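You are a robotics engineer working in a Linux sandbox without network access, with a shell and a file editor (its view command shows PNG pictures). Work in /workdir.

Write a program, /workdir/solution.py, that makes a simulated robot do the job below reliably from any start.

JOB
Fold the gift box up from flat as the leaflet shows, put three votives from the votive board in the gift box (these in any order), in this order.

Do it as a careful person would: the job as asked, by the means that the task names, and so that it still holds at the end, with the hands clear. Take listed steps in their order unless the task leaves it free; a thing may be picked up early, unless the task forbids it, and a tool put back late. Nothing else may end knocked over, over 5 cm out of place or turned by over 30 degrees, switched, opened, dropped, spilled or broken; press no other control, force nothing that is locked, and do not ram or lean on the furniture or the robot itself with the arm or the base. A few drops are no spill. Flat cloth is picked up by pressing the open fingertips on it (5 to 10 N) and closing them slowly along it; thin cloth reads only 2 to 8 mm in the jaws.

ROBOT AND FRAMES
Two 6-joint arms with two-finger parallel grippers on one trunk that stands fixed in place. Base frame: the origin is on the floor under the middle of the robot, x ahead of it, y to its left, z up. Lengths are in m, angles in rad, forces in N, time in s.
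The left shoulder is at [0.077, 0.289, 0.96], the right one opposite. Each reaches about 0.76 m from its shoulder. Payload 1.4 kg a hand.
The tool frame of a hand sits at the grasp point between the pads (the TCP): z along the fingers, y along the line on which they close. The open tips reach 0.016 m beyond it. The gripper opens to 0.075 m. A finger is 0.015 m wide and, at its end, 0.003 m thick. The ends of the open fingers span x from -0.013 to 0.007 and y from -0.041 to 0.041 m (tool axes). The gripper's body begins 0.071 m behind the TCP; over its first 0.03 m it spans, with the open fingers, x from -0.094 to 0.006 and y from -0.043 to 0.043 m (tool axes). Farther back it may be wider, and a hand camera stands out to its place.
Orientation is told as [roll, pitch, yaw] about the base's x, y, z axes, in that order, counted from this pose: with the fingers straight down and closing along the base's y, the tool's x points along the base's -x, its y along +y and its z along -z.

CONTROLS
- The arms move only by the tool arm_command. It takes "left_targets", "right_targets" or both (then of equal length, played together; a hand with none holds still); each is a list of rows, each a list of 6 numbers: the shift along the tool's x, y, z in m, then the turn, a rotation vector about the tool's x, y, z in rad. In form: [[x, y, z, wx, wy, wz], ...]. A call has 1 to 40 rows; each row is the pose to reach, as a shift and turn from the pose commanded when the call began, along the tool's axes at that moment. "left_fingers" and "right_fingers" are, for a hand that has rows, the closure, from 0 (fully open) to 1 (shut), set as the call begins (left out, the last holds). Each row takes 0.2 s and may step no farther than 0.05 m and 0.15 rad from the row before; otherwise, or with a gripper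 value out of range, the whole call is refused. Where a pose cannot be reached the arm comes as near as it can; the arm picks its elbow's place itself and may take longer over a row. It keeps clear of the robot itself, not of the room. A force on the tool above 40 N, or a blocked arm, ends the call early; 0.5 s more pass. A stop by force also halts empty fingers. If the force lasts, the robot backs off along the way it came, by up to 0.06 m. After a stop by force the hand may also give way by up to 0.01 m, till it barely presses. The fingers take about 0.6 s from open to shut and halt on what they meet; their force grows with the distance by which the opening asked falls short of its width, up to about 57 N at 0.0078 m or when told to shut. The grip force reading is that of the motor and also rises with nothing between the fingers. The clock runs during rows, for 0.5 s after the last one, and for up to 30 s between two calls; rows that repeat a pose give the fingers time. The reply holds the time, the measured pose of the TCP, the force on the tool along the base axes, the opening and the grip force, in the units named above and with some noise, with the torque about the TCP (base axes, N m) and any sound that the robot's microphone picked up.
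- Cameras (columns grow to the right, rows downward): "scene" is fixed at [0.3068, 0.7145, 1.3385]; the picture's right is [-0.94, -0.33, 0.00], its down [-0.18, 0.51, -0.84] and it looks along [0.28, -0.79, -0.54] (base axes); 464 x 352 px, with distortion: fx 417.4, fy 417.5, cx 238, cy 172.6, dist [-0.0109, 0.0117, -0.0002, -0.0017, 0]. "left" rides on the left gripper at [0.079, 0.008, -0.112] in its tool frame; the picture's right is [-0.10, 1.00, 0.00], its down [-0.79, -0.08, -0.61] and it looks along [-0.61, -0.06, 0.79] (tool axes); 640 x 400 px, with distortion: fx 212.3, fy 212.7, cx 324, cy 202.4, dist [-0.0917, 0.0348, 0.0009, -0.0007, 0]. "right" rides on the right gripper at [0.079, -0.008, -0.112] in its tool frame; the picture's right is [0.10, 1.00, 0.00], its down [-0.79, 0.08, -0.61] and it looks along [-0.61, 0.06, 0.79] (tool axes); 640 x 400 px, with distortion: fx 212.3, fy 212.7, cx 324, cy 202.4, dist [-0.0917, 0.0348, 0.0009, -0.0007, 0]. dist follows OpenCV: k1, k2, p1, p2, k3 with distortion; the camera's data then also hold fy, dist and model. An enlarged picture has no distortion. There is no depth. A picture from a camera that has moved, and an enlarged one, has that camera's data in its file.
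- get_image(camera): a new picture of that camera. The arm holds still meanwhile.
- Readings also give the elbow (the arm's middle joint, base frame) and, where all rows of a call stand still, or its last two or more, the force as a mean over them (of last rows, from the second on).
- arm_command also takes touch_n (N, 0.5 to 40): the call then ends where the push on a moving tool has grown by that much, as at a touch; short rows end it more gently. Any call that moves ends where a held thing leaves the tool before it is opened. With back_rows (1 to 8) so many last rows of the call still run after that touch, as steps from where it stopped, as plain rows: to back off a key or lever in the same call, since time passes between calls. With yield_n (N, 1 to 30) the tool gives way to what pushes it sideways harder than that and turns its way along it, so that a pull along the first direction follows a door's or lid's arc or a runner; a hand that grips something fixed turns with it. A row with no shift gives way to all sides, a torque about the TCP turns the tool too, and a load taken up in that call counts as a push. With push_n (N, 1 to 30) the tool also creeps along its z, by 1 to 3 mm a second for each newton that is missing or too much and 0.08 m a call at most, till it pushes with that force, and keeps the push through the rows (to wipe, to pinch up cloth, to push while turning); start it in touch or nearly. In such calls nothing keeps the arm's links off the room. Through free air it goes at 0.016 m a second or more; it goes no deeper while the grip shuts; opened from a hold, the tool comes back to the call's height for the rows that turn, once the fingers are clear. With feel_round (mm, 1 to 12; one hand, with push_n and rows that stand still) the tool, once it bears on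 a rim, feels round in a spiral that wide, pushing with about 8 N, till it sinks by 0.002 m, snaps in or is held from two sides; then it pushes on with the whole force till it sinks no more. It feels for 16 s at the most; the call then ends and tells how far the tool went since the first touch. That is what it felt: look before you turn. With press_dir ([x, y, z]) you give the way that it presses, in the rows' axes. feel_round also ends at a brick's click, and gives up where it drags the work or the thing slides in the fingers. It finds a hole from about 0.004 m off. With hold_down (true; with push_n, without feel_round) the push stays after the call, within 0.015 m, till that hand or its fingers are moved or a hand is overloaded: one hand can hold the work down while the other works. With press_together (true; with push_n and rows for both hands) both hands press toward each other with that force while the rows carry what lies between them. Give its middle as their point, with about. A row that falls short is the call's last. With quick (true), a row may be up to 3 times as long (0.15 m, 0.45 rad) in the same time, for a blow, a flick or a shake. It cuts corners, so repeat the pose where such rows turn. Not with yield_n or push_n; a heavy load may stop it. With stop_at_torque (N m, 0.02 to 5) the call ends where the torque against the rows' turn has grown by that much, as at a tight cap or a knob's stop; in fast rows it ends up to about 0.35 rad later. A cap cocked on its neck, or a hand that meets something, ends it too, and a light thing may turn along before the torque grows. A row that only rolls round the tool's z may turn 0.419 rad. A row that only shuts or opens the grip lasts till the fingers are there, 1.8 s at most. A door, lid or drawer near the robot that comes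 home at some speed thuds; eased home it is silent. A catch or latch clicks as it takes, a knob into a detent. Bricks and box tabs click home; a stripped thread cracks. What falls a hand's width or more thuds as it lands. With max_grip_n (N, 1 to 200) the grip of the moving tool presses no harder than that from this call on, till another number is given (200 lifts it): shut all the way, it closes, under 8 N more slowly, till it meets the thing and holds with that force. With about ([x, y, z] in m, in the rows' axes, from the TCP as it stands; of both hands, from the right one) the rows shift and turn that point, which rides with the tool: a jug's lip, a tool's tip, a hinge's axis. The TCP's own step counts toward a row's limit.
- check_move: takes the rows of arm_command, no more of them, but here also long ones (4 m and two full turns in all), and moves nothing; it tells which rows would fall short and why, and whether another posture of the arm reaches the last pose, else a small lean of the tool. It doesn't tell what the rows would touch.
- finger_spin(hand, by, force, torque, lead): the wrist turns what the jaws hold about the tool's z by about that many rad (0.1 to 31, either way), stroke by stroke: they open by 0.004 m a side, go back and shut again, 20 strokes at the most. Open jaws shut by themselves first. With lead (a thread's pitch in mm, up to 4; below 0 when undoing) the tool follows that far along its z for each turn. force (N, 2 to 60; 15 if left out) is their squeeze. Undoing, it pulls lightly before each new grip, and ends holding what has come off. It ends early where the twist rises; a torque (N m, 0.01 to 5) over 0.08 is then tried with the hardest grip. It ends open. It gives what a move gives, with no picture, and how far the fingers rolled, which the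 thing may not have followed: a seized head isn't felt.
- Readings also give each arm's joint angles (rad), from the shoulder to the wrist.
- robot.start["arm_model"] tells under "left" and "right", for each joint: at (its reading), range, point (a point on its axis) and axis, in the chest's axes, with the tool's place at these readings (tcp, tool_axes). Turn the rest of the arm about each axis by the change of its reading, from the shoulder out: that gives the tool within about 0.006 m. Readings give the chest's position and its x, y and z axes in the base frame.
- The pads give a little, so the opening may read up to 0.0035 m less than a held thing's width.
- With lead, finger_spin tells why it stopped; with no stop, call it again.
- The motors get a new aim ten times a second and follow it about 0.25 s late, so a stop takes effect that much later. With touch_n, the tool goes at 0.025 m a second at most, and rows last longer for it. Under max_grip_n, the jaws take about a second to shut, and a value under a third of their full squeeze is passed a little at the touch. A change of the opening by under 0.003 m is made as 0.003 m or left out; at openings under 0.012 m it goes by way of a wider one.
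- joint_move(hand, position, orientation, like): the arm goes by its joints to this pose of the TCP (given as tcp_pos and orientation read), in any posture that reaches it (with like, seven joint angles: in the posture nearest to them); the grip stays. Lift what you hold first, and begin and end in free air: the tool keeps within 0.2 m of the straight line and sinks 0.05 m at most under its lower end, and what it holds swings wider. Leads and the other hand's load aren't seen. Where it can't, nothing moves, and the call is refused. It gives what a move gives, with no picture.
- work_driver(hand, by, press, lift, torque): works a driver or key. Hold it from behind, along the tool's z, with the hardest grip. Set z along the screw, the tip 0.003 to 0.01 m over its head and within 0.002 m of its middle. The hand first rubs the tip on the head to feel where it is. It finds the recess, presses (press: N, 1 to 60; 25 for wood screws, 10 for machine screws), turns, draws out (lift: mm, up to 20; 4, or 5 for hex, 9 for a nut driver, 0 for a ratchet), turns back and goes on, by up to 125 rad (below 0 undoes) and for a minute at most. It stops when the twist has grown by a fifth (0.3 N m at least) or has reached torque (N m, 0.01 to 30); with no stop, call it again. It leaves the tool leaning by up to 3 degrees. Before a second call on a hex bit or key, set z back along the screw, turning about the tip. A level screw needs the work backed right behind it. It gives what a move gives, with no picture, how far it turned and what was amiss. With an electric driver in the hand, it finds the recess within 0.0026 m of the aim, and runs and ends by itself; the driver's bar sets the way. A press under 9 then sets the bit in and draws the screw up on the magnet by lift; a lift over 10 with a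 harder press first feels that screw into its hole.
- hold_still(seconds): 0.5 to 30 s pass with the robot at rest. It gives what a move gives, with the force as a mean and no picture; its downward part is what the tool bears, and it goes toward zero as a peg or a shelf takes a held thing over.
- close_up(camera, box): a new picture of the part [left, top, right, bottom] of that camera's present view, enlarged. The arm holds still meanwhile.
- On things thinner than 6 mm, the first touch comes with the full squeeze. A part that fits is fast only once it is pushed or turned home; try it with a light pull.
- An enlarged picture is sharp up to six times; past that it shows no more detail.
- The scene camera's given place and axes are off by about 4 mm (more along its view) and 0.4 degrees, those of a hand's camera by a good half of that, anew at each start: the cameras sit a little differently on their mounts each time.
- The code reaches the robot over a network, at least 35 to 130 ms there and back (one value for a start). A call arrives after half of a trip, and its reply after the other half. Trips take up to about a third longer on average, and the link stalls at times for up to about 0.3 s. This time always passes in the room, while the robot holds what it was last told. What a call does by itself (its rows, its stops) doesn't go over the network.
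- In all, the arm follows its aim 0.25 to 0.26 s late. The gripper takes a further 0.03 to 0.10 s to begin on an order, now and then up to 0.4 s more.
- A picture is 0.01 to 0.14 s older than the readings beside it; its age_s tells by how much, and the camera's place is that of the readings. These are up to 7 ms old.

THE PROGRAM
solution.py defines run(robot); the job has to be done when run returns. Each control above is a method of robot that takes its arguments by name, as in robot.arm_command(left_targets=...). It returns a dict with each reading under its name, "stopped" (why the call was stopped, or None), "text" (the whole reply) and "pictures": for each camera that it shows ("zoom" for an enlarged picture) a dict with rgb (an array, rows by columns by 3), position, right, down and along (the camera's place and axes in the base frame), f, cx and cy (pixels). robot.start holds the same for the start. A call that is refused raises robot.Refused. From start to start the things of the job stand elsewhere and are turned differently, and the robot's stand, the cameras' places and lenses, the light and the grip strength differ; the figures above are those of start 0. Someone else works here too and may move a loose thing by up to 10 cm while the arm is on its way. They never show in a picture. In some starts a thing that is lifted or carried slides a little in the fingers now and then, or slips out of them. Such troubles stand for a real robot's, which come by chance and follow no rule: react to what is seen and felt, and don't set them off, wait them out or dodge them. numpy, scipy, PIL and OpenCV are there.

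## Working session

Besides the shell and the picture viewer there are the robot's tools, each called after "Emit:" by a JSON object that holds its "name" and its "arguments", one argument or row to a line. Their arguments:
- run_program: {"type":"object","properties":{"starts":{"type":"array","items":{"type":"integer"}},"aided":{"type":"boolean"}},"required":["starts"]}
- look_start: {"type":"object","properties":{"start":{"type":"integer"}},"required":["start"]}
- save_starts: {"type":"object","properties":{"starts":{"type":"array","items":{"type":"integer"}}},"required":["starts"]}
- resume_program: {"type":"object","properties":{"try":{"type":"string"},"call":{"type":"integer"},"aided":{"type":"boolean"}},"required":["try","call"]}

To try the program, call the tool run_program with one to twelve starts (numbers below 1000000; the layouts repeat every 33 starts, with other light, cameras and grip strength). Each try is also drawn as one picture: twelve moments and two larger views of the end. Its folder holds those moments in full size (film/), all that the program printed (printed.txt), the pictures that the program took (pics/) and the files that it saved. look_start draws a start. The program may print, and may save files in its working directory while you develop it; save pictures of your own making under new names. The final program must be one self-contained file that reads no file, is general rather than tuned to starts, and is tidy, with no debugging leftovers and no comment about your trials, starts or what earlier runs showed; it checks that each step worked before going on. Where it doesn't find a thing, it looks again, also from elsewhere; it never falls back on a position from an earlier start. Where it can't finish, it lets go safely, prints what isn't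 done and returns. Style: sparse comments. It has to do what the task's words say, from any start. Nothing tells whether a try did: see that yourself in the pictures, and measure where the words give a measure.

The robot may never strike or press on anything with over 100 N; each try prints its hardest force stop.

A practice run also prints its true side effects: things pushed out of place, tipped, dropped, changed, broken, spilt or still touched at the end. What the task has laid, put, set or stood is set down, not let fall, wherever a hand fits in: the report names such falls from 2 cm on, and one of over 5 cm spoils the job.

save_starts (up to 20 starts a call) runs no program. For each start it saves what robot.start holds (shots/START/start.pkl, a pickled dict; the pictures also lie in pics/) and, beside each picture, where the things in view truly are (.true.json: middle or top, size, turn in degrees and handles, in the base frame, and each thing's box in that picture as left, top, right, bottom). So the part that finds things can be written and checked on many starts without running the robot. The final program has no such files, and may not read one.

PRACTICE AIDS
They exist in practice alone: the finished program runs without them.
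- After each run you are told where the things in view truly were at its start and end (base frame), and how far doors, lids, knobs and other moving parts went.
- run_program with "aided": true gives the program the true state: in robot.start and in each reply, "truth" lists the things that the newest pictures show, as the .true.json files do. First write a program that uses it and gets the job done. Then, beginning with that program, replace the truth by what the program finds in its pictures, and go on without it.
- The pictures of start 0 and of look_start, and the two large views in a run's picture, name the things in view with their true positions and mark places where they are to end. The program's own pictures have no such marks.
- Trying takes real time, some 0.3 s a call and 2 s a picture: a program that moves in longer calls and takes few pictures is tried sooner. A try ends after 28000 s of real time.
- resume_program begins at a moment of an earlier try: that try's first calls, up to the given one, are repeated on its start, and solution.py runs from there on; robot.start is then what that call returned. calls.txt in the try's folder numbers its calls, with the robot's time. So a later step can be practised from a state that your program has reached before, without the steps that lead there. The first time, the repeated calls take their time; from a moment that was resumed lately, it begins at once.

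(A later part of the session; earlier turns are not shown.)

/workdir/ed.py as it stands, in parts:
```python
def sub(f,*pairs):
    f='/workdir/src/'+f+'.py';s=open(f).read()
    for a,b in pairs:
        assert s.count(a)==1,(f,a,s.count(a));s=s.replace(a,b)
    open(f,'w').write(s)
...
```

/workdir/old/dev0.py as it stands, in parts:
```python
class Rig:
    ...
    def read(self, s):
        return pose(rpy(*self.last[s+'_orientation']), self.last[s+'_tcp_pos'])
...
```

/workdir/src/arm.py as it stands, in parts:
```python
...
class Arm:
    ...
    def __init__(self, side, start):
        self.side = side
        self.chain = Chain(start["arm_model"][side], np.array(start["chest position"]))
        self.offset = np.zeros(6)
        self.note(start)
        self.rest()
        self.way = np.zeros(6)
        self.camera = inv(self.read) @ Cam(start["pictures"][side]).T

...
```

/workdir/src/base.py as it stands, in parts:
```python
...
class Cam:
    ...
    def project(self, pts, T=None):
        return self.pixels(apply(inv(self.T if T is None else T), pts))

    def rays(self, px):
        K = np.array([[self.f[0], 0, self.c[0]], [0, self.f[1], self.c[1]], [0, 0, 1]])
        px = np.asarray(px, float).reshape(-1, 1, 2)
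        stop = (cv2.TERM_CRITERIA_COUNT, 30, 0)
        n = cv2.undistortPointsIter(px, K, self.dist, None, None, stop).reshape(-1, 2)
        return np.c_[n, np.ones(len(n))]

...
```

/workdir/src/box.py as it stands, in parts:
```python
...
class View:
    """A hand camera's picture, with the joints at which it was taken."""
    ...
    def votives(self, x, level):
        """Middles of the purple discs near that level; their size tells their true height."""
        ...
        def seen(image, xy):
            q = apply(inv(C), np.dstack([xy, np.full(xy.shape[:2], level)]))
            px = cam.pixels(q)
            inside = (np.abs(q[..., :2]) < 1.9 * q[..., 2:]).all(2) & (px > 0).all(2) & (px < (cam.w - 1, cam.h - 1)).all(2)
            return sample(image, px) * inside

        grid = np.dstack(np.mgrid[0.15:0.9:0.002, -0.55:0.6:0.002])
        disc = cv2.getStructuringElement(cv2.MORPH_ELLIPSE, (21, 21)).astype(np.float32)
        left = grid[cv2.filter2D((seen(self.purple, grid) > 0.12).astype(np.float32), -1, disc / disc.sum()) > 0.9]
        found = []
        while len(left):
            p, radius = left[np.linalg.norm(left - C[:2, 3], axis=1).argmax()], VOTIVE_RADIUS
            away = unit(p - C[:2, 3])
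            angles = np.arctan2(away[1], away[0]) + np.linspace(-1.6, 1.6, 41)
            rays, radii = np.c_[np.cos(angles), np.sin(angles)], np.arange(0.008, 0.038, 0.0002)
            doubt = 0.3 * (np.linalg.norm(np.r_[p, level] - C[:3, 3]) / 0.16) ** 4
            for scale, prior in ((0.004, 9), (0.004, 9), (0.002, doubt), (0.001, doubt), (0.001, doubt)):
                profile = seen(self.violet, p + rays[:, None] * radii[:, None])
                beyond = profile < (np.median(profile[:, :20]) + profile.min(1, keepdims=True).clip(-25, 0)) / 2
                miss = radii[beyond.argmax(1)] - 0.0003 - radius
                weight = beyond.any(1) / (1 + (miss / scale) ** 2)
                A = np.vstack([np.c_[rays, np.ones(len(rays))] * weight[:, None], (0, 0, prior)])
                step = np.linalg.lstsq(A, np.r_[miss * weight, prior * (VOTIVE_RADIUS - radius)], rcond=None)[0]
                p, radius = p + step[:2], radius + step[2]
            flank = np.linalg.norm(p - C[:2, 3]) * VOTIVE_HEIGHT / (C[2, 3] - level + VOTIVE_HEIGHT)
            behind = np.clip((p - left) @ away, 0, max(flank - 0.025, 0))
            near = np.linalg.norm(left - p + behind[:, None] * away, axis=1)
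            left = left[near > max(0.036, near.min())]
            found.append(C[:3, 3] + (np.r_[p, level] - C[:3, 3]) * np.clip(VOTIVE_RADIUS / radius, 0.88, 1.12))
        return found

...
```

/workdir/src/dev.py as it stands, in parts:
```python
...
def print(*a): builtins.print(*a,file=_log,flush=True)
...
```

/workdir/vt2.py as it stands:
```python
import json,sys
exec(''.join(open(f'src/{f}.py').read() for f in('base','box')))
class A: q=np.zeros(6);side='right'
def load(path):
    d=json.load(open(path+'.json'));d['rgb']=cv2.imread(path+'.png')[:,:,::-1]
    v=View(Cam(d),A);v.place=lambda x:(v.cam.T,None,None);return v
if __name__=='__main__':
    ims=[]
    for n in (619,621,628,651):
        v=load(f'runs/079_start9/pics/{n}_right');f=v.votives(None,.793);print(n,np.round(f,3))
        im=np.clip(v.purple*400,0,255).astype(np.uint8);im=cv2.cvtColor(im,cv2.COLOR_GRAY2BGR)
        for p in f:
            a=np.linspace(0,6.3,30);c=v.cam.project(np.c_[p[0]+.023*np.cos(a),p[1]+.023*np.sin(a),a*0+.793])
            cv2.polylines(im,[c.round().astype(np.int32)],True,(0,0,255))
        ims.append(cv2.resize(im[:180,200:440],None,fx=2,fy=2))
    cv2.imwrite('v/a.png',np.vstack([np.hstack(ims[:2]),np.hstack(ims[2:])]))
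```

```bash
cd /workdir && awk '/> end_2/,0' runs/094_start54/log.txt | sed -E 's/ [lr][bf]e=-?[0-9]+//g; s/ [lr](iw|ow|wt)=[0-9]+//g; s/ [weoti][-+]+=-?[0-9~]+//g; s/ [fb]w=[0-9]+//g' | cut -c1-190 | head -70
```

```text
> end_2 #479 clicks 2 box 0.422 0.037 111
  votives [ 637 -238][22 -8  3] [ 549 -258][ 19 -10   3] [ 461 -279][ 16 -13   3]
carry -1 [ 0.    -0.058  0.036] [-0.05  0.   -1.  ] 4 4 [ 0.448  0.    -1.606]
   carried: +[0.1 -58.9 37.2] -[0.1 -56.4 37.2] al -0.2 w 2.5 N 22 F [ 3 -3  0] box 0.434 -0.013 87
  look#490 r 84 s0.00 0.454 -0.001 0.745 -91.6 | T box 0.436 -0.013 87
  look#492 r 217 s0.02 0.451 -0.009 0.744 -91.9 | T box 0.436 -0.013 87
  look#494 r 170 s0.01 0.450 -0.005 0.744 -91.8 | T box 0.436 -0.013 87
  look#496 r 185 s0.02 0.450 -0.005 0.744 -91.7 | T box 0.436 -0.013 87
  look#498 r 95 s0.00 0.450 -0.004 0.744 -91.7 | T box 0.436 -0.013 87
  look#500 r 223 s0.04 0.451 -0.008 0.744 -91.5 | T box 0.436 -0.013 87
  votives [ 640 -222][25  8  2] [ 554 -242][24  6  2]
> fill_1 #500 clicks 2 box 0.436 -0.013 87
  TEXT right hand out of reach, approached as far as the arm can: row 5 (row 5: joint 4 at its end (1 is at the shoulder); short by 0.019 m and 0.052 rad)
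Trouble in putting the votives in: an arm fell short of its aim
of(p, 0.22)) if not self.in_box(p, self.box.frame)]
                                          ~~~~~~~~~~~~^^^^^^^^^
  File "solution.py", line 1388, in view_of
    self.fly(R, next((T for T in stands if arm.ease(T) > 0.7), stands[-1]), fingers={R: WIDE}, max_grip_n=200)
    ~~~~~~~~^^^^^^^^^^^^^^^^^^^^^^^^^^^^^^^^^^^^^^^^^^^^^^^^^^^^^^^^^^^^^^^^^^^^^^^^^^^^^^^^^^^^^^^^^^^^^^^^^^
  File "solution.py", line 632, in fly
    return self.send({side: self.arms[side].flight(T)}, 1, **options)
           ~~~~~~~~~^^^^^^^^^^^^^^^^^^^^^^^^^^^^^^^^^^^^^^^^^^^^^^^^^
  File "solution.py", line 609, in send
    raise Trouble("an arm fell short of its aim")
<run_path>.Trouble: an arm fell short of its aim

> trouble_1 #501 clicks 2 box 0.436 -0.013 87
  TEXT right hand out of reach, approached as far as the arm can: row 2 (row 2: joint 4 at its end (1 is at the shoulder); short by 0.016 m and 0.035 rad)
The right hand could not be taken away: an arm fell short of its aim
  TEXT left hand out of reach, approached as far as the arm can: row 23 (row 23: the arm would meet the other arm; short by 0.015 m and 0.0 rad)
  look#506 l 241 s0.03 0.446 -0.004 0.744 -91.4 | T box 0.436 -0.013 87
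  look#511 r 220 s0.03 0.447 -0.004 0.744 -91.4 | T box 0.436 -0.013 87
  look#513 r 163 s0.03 0.447 -0.003 0.744 -91.4 | T box 0.436 -0.013 87
  look#515 r 189 s0.04 0.448 -0.003 0.744 -91.4 | T box 0.436 -0.013 87
  look#517 r 66 s0.03 0.449 -0.002 0.744 -91.4 | T box 0.436 -0.013 87
  look#519 r 215 s0.04 0.452 -0.006 0.744 -91.5 | T box 0.436 -0.013 87
  votives [ 640 -220][25 10  2] [ 554 -240][24  8  1]
> fill_2 #519 clicks 2 box 0.436 -0.013 87
  TEXT right hand out of reach, approached as far as the arm can: row 5 (row 5: joint 4 at its end (1 is at the shoulder); short by 0.019 m and 0.052 rad)
Trouble in putting the votives in: an arm fell short of its aim
of(p, 0.22)) if not self.in_box(p, self.box.frame)]
                                          ~~~~~~~~~~~~^^^^^^^^^
  File "solution.py", line 1388, in view_of
    self.fly(R, next((T for T in stands if arm.ease(T) > 0.7), stands[-1]), fingers={R: WIDE}, max_grip_n=200)
    ~~~~~~~~^^^^^^^^^^^^^^^^^^^^^^^^^^^^^^^^^^^^^^^^^^^^^^^^^^^^^^^^^^^^^^^^^^^^^^^^^^^^^^^^^^^^^^^^^^^^^^^^^^
  File "solution.py", line 632, in fly
    return self.send({side: self.arms[side].flight(T)}, 1, **options)
           ~~~~~~~~~^^^^^^^^^^^^^^^^^^^^^^^^^^^^^^^^^^^^^^^^^^^^^^^^^
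  File "solution.py", line 609, in send
    raise Trouble("an arm fell short of its aim")
<run_path>.Trouble: an arm fell short of its aim

> trouble_2 #520 clicks 2 box 0.436 -0.013 87
  TEXT right hand out of reach, approached as far as the arm can: row 2 (row 2: joint 4 at its end (1 is at the shoulder); short by 0.014 m and 0.035 rad)
```

```bash
cd /workdir && cat offl.py; cat vt3.py | head -40; ls runs/094_start49/pics | tail -32 | tr '\n' ' '; grep -n "get_image" runs/094_start49/calls.txt | tail -24 | cut -c1-80
```

```text
import os,sys,time
os.makedirs('/tmp/o',exist_ok=True);os.chdir('/tmp/o')
exec(''.join(open(f'/workdir/src/{f}.py').read() for f in('base','box','arm','job1','job2','job3','job4','dev')))
print=builtins.print
def load(run,name):
    class Rb: Refused=ValueError
    r=Rb();r.start=pickle.load(open(f'/workdir/runs/{run}/ck_{name}.pkl','rb'))['start']
    return begin(r,run,name)
from vt2 import *
import glob
last=None
for f in sorted(glob.glob(f'runs/{sys.argv[1]}/pics/*.json')):
    if 'scene' in f or 'zoom' in f or 'true' in f: continue
    v=load(f[:-5]);p=v.votives(None,.792)
    if p: print(f.split('/')[-1][:-5],' '.join(str((q[:2]*1e3).round().astype(int)) for q in p))
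560_right.json 560_right.png 562_right.json 562_right.png 569_right.json 569_right.png 580_right.json 580_right.png 582_right.json 582_right.png 584_right.json 584_right.png 586_right.json 586_right.png 609_right.json 609_right.png 611_right.json 611_right.png 615_left.json 615_left.png 619_right.json 619_right.png 621_right.json 621_right.png 623_right.json 623_right.png 625_right.json 625_right.png 627_right.json 627_right.png 629_right.json 629_right.png 489:489 799.1 s get_image
491:491 802.8 s get_image
493:493 806.4 s get_image
495:495 810.1 s get_image
497:497 812.0 s get_image
499:499 815.6 s get_image
501:501 819.2 s get_image
503:503 822.9 s get_image
505:505 826.5 s get_image
507:507 828.6 s get_image
514:514 839.9 s get_image
525:525 852.4 s get_image
527:527 856.0 s get_image
529:529 858.2 s get_image
531:531 860.8 s get_image
553:553 891.5 s get_image
555:555 895.1 s get_image
559:559 904.8 s get_image
562:562 914.9 s get_image
564:564 918.4 s get_image
566:566 921.2 s get_image
568:568 926.5 s get_image
570:570 929.0 s get_image
572:572 932.7 s get_image
```

```bash
cd /workdir && cat vt2.py | head -40; python3 - <<'E'
import cv2,numpy as np,glob
fs=sorted(glob.glob('/workdir/runs/094_start49/pics/*right.png'))
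print([f.split('/')[-1][:3] for f in fs])
E
python3 vt3.py 094_start49 | tail -32
```

```text
import json,sys
exec(''.join(open(f'src/{f}.py').read() for f in('base','box')))
class A: q=np.zeros(6);side='right'
def load(path):
    d=json.load(open(path+'.json'));d['rgb']=cv2.imread(path+'.png')[:,:,::-1]
    v=View(Cam(d),A);v.place=lambda x:(v.cam.T,None,None);return v
if __name__=='__main__':
    ims=[]
    for n in (619,621,628,651):
        v=load(f'runs/079_start9/pics/{n}_right');f=v.votives(None,.793);print(n,np.round(f,3))
        im=np.clip(v.purple*400,0,255).astype(np.uint8);im=cv2.cvtColor(im,cv2.COLOR_GRAY2BGR)
        for p in f:
            a=np.linspace(0,6.3,30);c=v.cam.project(np.c_[p[0]+.023*np.cos(a),p[1]+.023*np.sin(a),a*0+.793])
            cv2.polylines(im,[c.round().astype(np.int32)],True,(0,0,255))
        ims.append(cv2.resize(im[:180,200:440],None,fx=2,fy=2))
    cv2.imwrite('v/a.png',np.vstack([np.hstack(ims[:2]),np.hstack(ims[2:])]))
['000', '299', '301', '303', '305', '414', '505', '507', '509', '511', '513', '515', '517', '519', '521', '523', '529', '543', '545', '547', '549', '551', '553', '555', '558', '560', '562', '569', '580', '582', '584', '586', '609', '611', '619', '621', '623', '625', '627', '629']
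494_left [ 629 -214] [ 553 -213] [ 475 -212]
507_right [ 679 -235] [ 597 -231]
511_right [ 688 -239] [ 597 -236]
515_right [ 682 -238] [ 597 -238]
517_right [ 667 -248] [ 584 -248] [ 500 -248]
521_right [ 666 -245] [ 583 -245] [ 502 -244]
523_right [ 663 -245] [ 589 -244] [ 504 -243]
529_right [406 186] [433 177] [391 154] [435 151] [397 142] [434 146] [426 140] [401 129] [432 122] [403 126] [402 127] [401 130] [400 135] [397 144] [439 160]
543_right [ 682 -238] [ 597 -238] [424  45]
545_right [ 668 -248] [ 584 -248]
547_right [424  58]
549_right [ 673 -247] [ 590 -247]
551_right [ 683 -246] [ 596 -252]
553_right [ 682 -236] [ 597 -236] [423  46]
555_right [ 667 -248] [ 583 -248]
558_right [424  57]
560_right [ 672 -246] [ 590 -246]
562_right [ 682 -245] [ 593 -245]
569_right [403 153] [437 145] [387 119] [441 100] [395  88] [435  75] [401  63] [432  57]
580_right [ 682 -235] [422  47] [414 -24]
582_right [ 667 -249]
584_right [ 684 -249]
586_right [ 682 -245]
609_right [421  46] [413 -25]
611_right [ 488 -254]
615_left [ 460 -228] [411  58] [398 -13]
619_right [419  47] [412 -23]
621_right [424  39]
623_right [425  50] [420 -20]
625_right [426  55] [418 -20]
627_right [424  44] [416 -26]
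629_right [ 489 -254]
```

```bash
cd /workdir && python3 - <<'E'
from vt2 import *
ims=[]
for n in (521,523,549,551,560,562):
    v=load(f'runs/094_start49/pics/{n}_right');f=v.votives(None,.792);print(n,np.round(f,3).tolist())
    im=v.cam.rgb[:,:,::-1].copy()
    im=cv2.resize(im[60:260,200:440],None,fx=2,fy=2,interpolation=cv2.INTER_CUBIC)
    for p in f:
        a=np.linspace(0,6.3,30);c=v.cam.project(np.c_[p[0]+.023*np.cos(a),p[1]+.023*np.sin(a),a*0+p[2]])
        cv2.polylines(im,[((c-(200,60))*2).round().astype(np.int32)],True,(0,0,255))
    ims.append(im)
cv2.imwrite('v/a.png',np.vstack([np.hstack(ims[0::2]),np.hstack(ims[1::2])]))
E
```

```text
521 [[0.666, -0.245, 0.792], [0.583, -0.245, 0.792], [0.502, -0.244, 0.787]]
523 [[0.663, -0.245, 0.791], [0.589, -0.244, 0.787], [0.504, -0.243, 0.787]]
549 [[0.673, -0.247, 0.789], [0.59, -0.247, 0.787]]
551 [[0.683, -0.246, 0.784], [0.596, -0.252, 0.793]]
560 [[0.672, -0.246, 0.789], [0.59, -0.246, 0.786]]
562 [[0.682, -0.245, 0.785], [0.593, -0.245, 0.786]]
```

View /workdir/v/a.png

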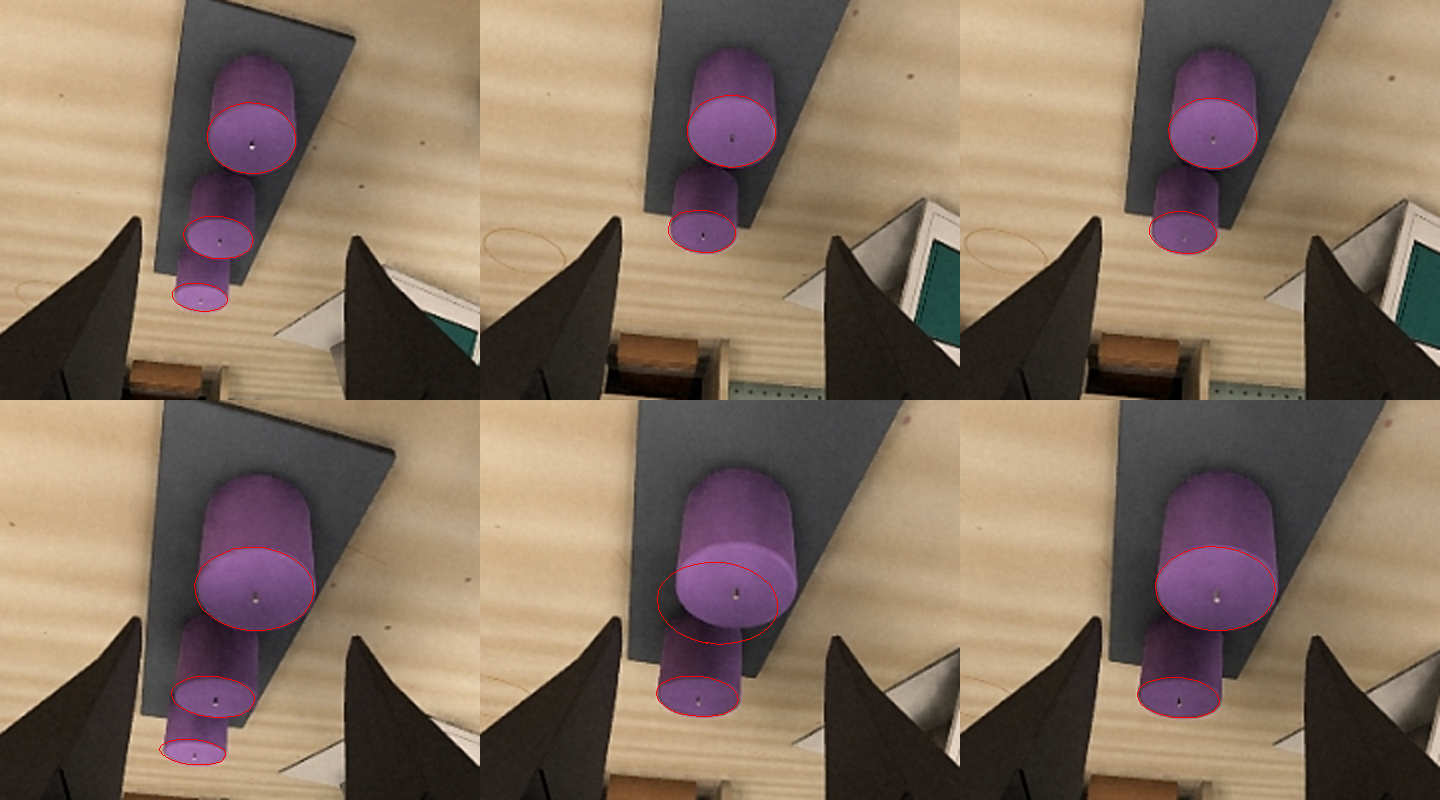

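```bash
cd /workdir && cp -r src old/src_094 && cat ed.py && python3 - <<'E'
import sys;sys.path.insert(0,'/workdir')
from ed import *
sub('box',('''            rays, radii = np.c_[np.cos(angles), np.sin(angles)], np.arange(0.008, 0.038, 0.0002)
            doubt = 0.3 * (np.linalg.norm(np.r_[p, level] - C[:3, 3]) / 0.16) ** 4
            for scale, prior in ((0.004, 9), (0.004, 9), (0.002, doubt), (0.001, doubt), (0.001, doubt)):
                profile = seen(self.violet, p + rays[:, None] * radii[:, None])
                beyond = profile < (np.median(profile[:, :20]) + profile.min(1, keepdims=True).clip(-25, 0)) / 2
                miss = radii[beyond.argmax(1)] - 0.0003 - radius
                weight = beyond.any(1) / (1 + (miss / scale) ** 2)
''','''            rays, across = np.c_[np.cos(angles), np.sin(angles)], np.arange(-0.006, 0.006, 0.0002)
            guesses = p + np.mgrid[-0.026:0.008:0.0015, -0.012:0.013:0.0015].reshape(2, -1).T @ rays[[20, 0]]
            inner, outer = (seen(self.violet, guesses[:, None] + rays * (radius + d)) for d in (-0.002, 0.002))
            p = guesses[np.clip(inner - outer, 0, 0.4 * inner.clip(0)).sum(1).argmax()]
            doubt = 0.3 * (np.linalg.norm(np.r_[p, level] - C[:3, 3]) / 0.16) ** 4
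            for scale, prior in ((0.003, 9), (0.002, doubt), (0.001, doubt), (0.001, doubt)):
                profile = seen(self.violet, p + rays[:, None] * (radius + across)[:, None])
                inner, outer = profile[:, 5:15].mean(1), profile[:, -10:].mean(1)
                miss = across[(profile < (inner + outer.clip(-25))[:, None] / 2).argmax(1)] - 0.0003
                weight = np.clip(1 - outer / inner.clip(1), 0, 1) / (1 + (miss / scale) ** 2)
'''))
E
cat > vt4.py <<'E'
import json,sys,glob,pickle
def mod(d):
    ns={};exec(''.join(open(f'{d}/{f}.py').read() for f in('base','box')),ns);return ns
old,new=mod('old/src_094'),mod('src');np=new['np'];cv2=new['cv2']
class A: q=np.zeros(6);side='right'
def load(ns,path):
    d=json.load(open(path+'.json'));d['rgb']=cv2.imread(path+'.png')[:,:,::-1]
    v=ns['View'](ns['Cam'](d),A);v.place=lambda x:(v.cam.T,None,None);return v
ims=[];tot=0;ds=[]
for run in sorted(glob.glob('runs/09[04]*')):
  for f in sorted(glob.glob(run+'/pics/*_right.json')):
    if int(f.split('/')[-1].split('_')[0])<440: continue
    v=load(new,f[:-5]);b=v.votives(None,.792)
    if len(b)>3 or not b: continue
    a=load(old,f[:-5]).votives(None,.792)
    d=[min([np.linalg.norm(p-q) for q in a]+[1]) for p in b];tot+=len(b);ds+=d
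    if len(a)!=len(b) or max(d)>.004:
        print(f[5:-5],len(a),len(b),np.round(np.array(d)*1e3))
        c=v.cam.project(np.array(b[int(np.argmax(d))])).round().astype(int);x,y=np.clip(c-(70,70),0,(500,260))
        im=cv2.resize(v.cam.rgb[y:y+140,x:x+140,::-1],None,fx=2,fy=2,interpolation=cv2.INTER_CUBIC)
        for found,col in ((a,(0,0,255)),(b,(0,255,0))):
            for p in found:
                t=np.linspace(0,6.3,30);c=v.cam.project(np.c_[p[0]+.023*np.cos(t),p[1]+.023*np.sin(t),t*0+p[2]])
                cv2.polylines(im,[((c-(x,y)+.25)*2).round().astype(np.int32)],True,col)
        ims.append(im)
print(tot,np.percentile(ds,[50,90])*1e3)
ims=ims[:24];ims+=[ims[0]*0]*(-len(ims)%6)
cv2.imwrite('v/a.png',np.vstack([np.hstack(ims[i:i+6]) for i in range(0,len(ims),6)]))
E
time python3 vt4.py
```

```text
def sub(f,*pairs):
    f='/workdir/src/'+f+'.py';s=open(f).read()
    for a,b in pairs:
        assert s.count(a)==1,(f,a,s.count(a));s=s.replace(a,b)
    open(f,'w').write(s)
def block(f,start,stop,new):
    f='/workdir/src/'+f+'.py';s=open(f).read();i=s.index(start);j=s.index(stop,i+1) if stop else len(s)
    open(f,'w').write(s[:i]+new+s[j:])
090_start104/pics/532_right 3 3 [ 0.  0. 13.]
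090_start104/pics/616_right 4 3 [54. 59.  1.]
090_start34/pics/727_right 3 2 [15. 16.]
090_start35/pics/560_right 4 3 [10.  2.  6.]
090_start35/pics/587_right 2 2 [1. 5.]
090_start35/pics/604_right 3 3 [0. 4. 0.]
090_start37/pics/522_right 2 3 [ 2. 71.  1.]
090_start37/pics/534_right 3 3 [1. 4. 2.]
090_start37/pics/541_right 3 2 [14. 14.]
090_start37/pics/569_right 2 2 [ 6. 23.]
090_start43/pics/622_right 2 3 [ 2. 18. 32.]
090_start43/pics/633_right 3 3 [0. 4. 2.]
090_start43/pics/640_right 17 3 [11.  2. 15.]
090_start43/pics/672_right 3 3 [ 2.  1. 20.]
090_start44/pics/538_right 3 3 [11.  1.  0.]
090_start44/pics/606_right 6 3 [14. 18. 21.]
094_start49/pics/511_right 2 2 [ 1. 70.]
094_start49/pics/551_right 2 2 [ 2. 10.]
094_start50/pics/591_right 3 3 [5. 1. 0.]
094_start50/pics/600_right 4 3 [ 6.  9. 24.]
094_start50/pics/631_right 3 3 [ 2. 20. 29.]
094_start51/pics/607_right 2 2 [1. 6.]
094_start52/pics/526_right 4 3 [ 0. 25.  0.]
094_start52/pics/540_right 3 2 [25.  1.]
094_start52/pics/542_right 2 2 [5. 3.]
094_start53/pics/506_right 1 1 [4.]
094_start53/pics/519_right 3 3 [3. 3. 4.]
094_start53/pics/553_right 4 3 [13.  2. 27.]
094_start53/pics/569_right 2 2 [1. 8.]
094_start67/pics/476_right 3 2 [13. 13.]
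094_start67/pics/504_right 2 3 [ 9. 10. 34.]
520 [0.49410483 3.24332403]
real	1m5.692s
user	0m56.965s
sys	0m8.846s
```

View /workdir/v/a.png

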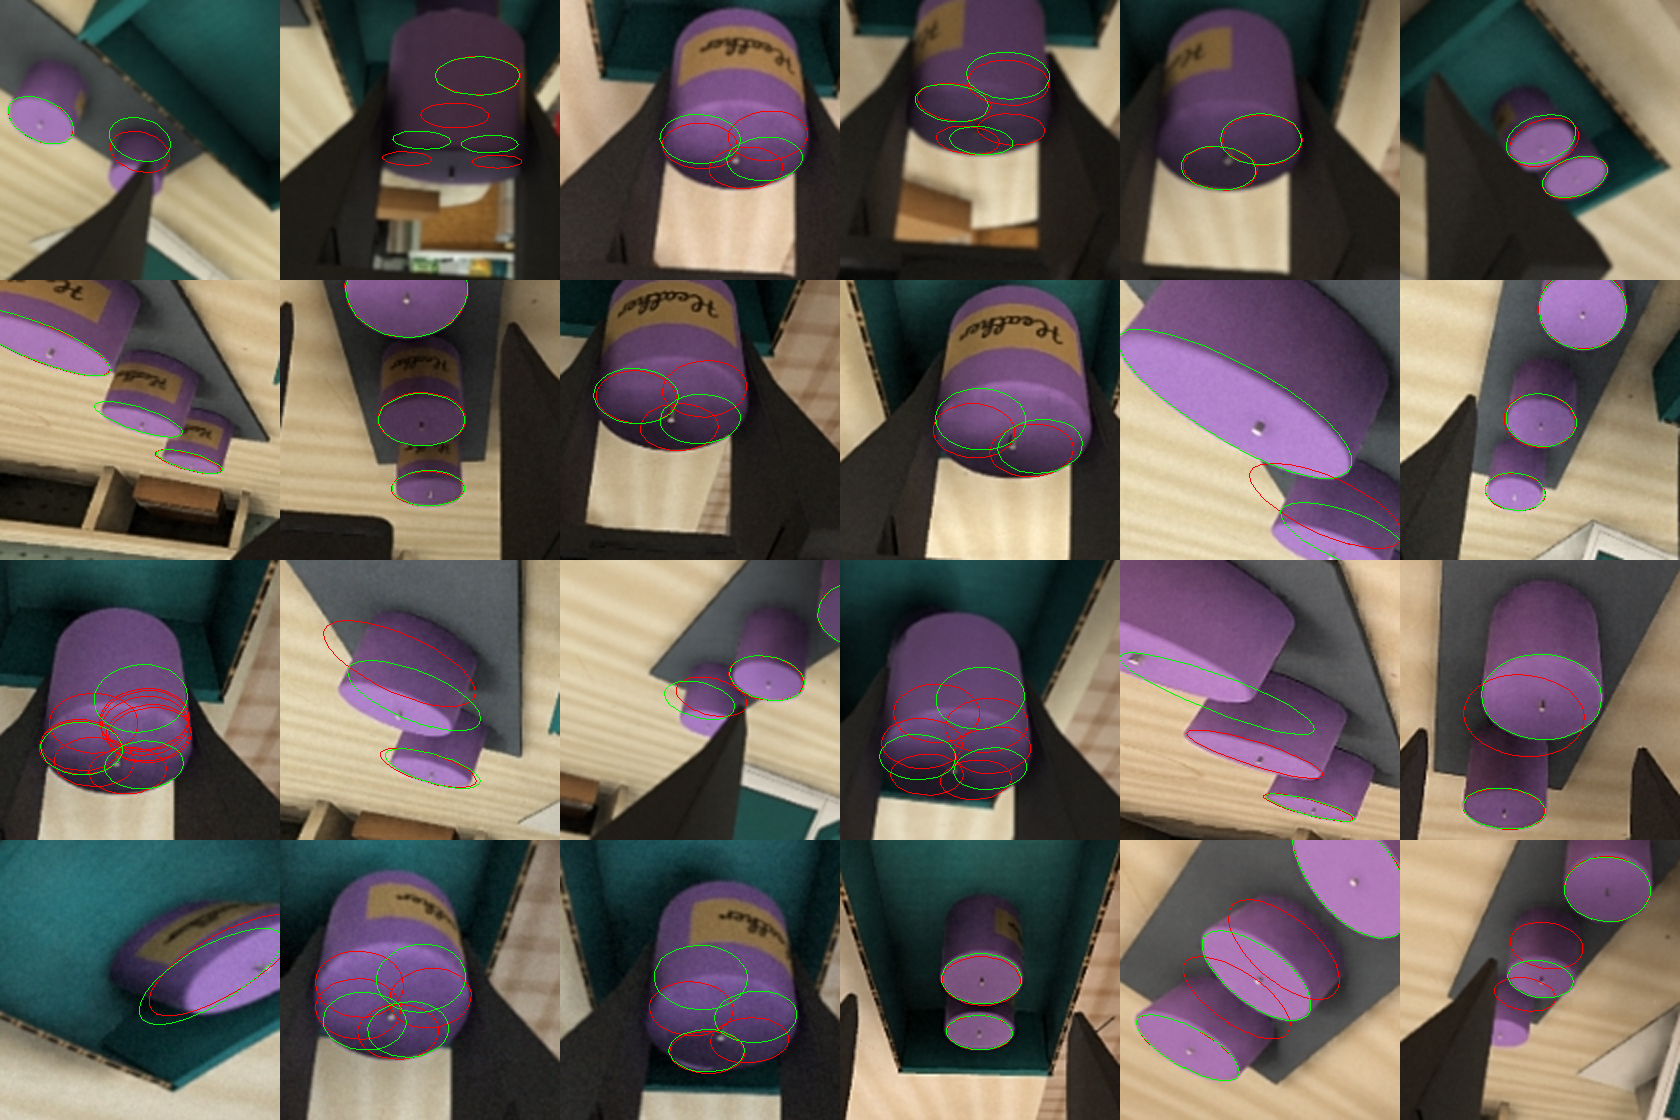

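```bash
cd /workdir && sed -e "s/_right.json/_left.json/; s/<440: continue/<0: continue/; s/if len(b)>3 or not b: continue/if len(b)<3: continue/" vt4.py > vt5.py && timeout 570 python3 vt5.py; python3 - <<'E'
exec(open('/workdir/offl.py').read())
g=load('094_start54','fill_1')
a=g.arms[R];print(a.chain.range.round(2).tolist(),a.offset.round(3),a.goal.round(2))
E
```

```text
090_start34/pics/546_left 3 3 [9. 5. 3.]
090_start34/pics/648_left 3 3 [8. 5. 4.]
090_start37/pics/101_left 3 3 [1. 4. 3.]
090_start37/pics/354_left 3 3 [2. 4. 2.]
090_start43/pics/017_left 4 4 [ 1. 12.  0.  0.]
090_start43/pics/402_left 3 3 [1. 0. 8.]
090_start43/pics/501_left 4 3 [1. 0. 0.]
090_start43/pics/513_left 3 3 [1. 2. 8.]
090_start46/pics/007_left 3 3 [1. 1. 9.]
090_start46/pics/455_left 3 3 [1. 0. 9.]
094_start49/pics/151_left 3 3 [4. 1. 0.]
094_start49/pics/348_left 3 3 [ 9.  6. 10.]
094_start50/pics/485_left 3 3 [ 6.  4. 10.]
094_start52/pics/430_left 3 3 [0. 0. 7.]
094_start53/pics/021_left 3 3 [ 8.  7. 11.]
094_start53/pics/040_left 3 3 [4. 6. 4.]
094_start53/pics/062_left 3 3 [6. 7. 6.]
094_start53/pics/084_left 3 3 [4. 4. 4.]
094_start53/pics/323_left 3 3 [8. 7. 4.]
094_start53/pics/434_left 3 3 [6. 5. 4.]
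094_start67/pics/007_left 3 3 [0. 0. 7.]
380 [0.59923238 3.74881884]
[[-2.58, 3.02], [-1.54, 2.06], [0.03, 3.05], [-1.54, 1.54], [0.03, 3.11], [-2.06, 2.06]] [ 0.026 -0.036  0.029 -0.096 -0.002  0.025] [ 0.63  0.63  0.95  1.4   1.57 -0.02]
```

View /workdir/v/a.png

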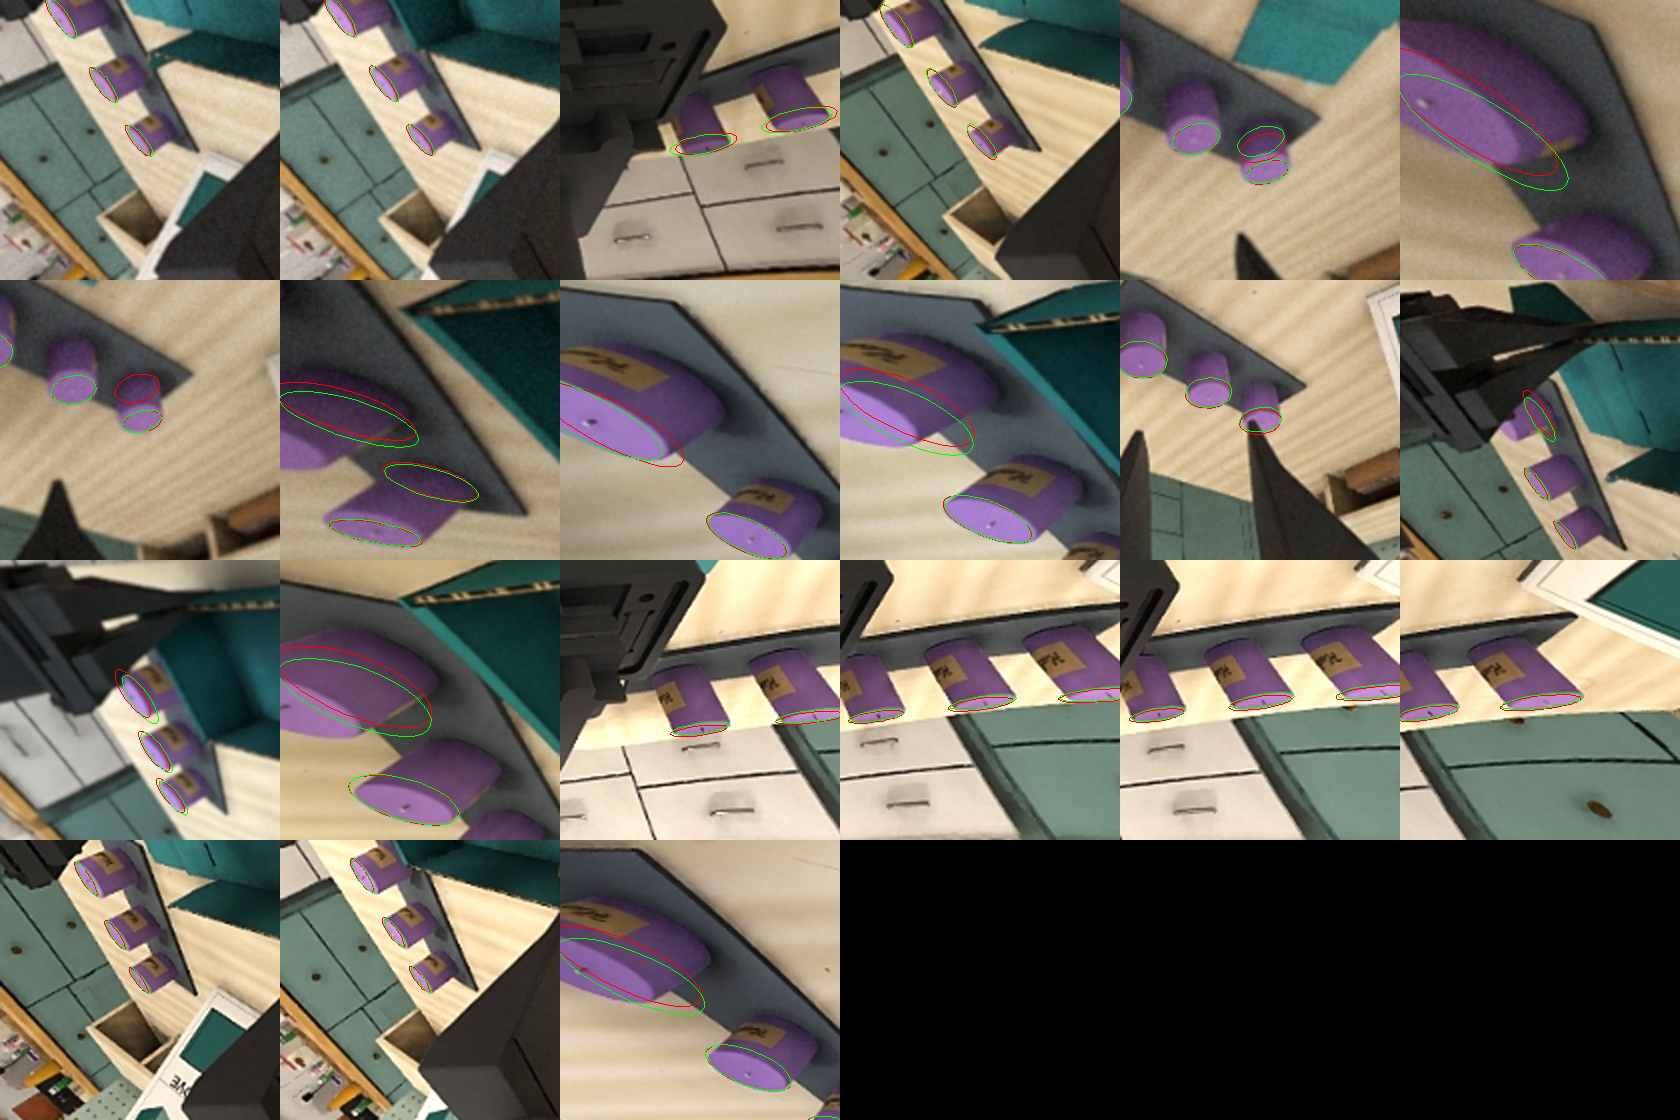

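```bash
cd /workdir && cat > vt6.py <<'E'
import json,sys,glob,pickle,re
src=''.join(open(f'src/{f}.py').read() for f in('base','box')).replace("            flank = np.linalg","            Q.append(weight.mean())\n            flank = np.linalg")
Q=[];exec(src)
class A: q=np.zeros(6);side='right'
def load(path):
    d=json.load(open(path+'.json'));d['rgb']=cv2.imread(path+'.png')[:,:,::-1]
    v=View(Cam(d),A);v.place=lambda x:(v.cam.T,None,None);return v
rows=[]
for run in sorted(glob.glob('runs/09[04]*')):
  for f in sorted(glob.glob(run+'/pics/*.json')):
    if 'scene' in f or 'true' in f: continue
    d=json.load(open(f))
    if d['position'][2]<(1.0 if 'left' in f else 0.9): continue
    Q.clear();v=load(f[:-5]);b=v.votives(None,.792)
    for p,q in zip(b,Q):
        c=v.cam.project(p).round().astype(int)
        if abs(c[0]-320)>170 or np.linalg.norm(p-v.cam.T[:3,3])>.42: continue
        x,y=np.clip(c-(50,50),0,(540,300))
        im=cv2.resize(v.cam.rgb[y:y+100,x:x+100,::-1],None,fx=1.5,fy=1.5,interpolation=cv2.INTER_CUBIC)
        t=np.linspace(0,6.3,30);c=v.cam.project(np.c_[p[0]+.023*np.cos(t),p[1]+.023*np.sin(t),t*0+p[2]])
        cv2.polylines(im,[((c-(x,y)+.25)*1.5).round().astype(np.int32)],True,(0,255,0));cv2.putText(im,f'{q:.2f}',(2,14),0,.5,(0,255,255))
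        held=(np.abs(v.cam.rgb[190:260,290:350].astype(int)@np.array([.5,-1,.5]))>15).mean()>.5
        if not held: rows.append((q,im))
rows.sort(key=lambda r:r[0]);print(np.histogram([r[0] for r in rows],np.arange(0,1.05,.1))[0])
ims=[r[1] for r in rows[:60]]
cv2.imwrite('v/a.png',np.vstack([np.hstack(ims[i:i+10]) for i in range(0,60,10)]))
E
timeout 570 python3 vt6.py
```

```text
[  7  15  16  12  14   8  27  52 135 242]
```

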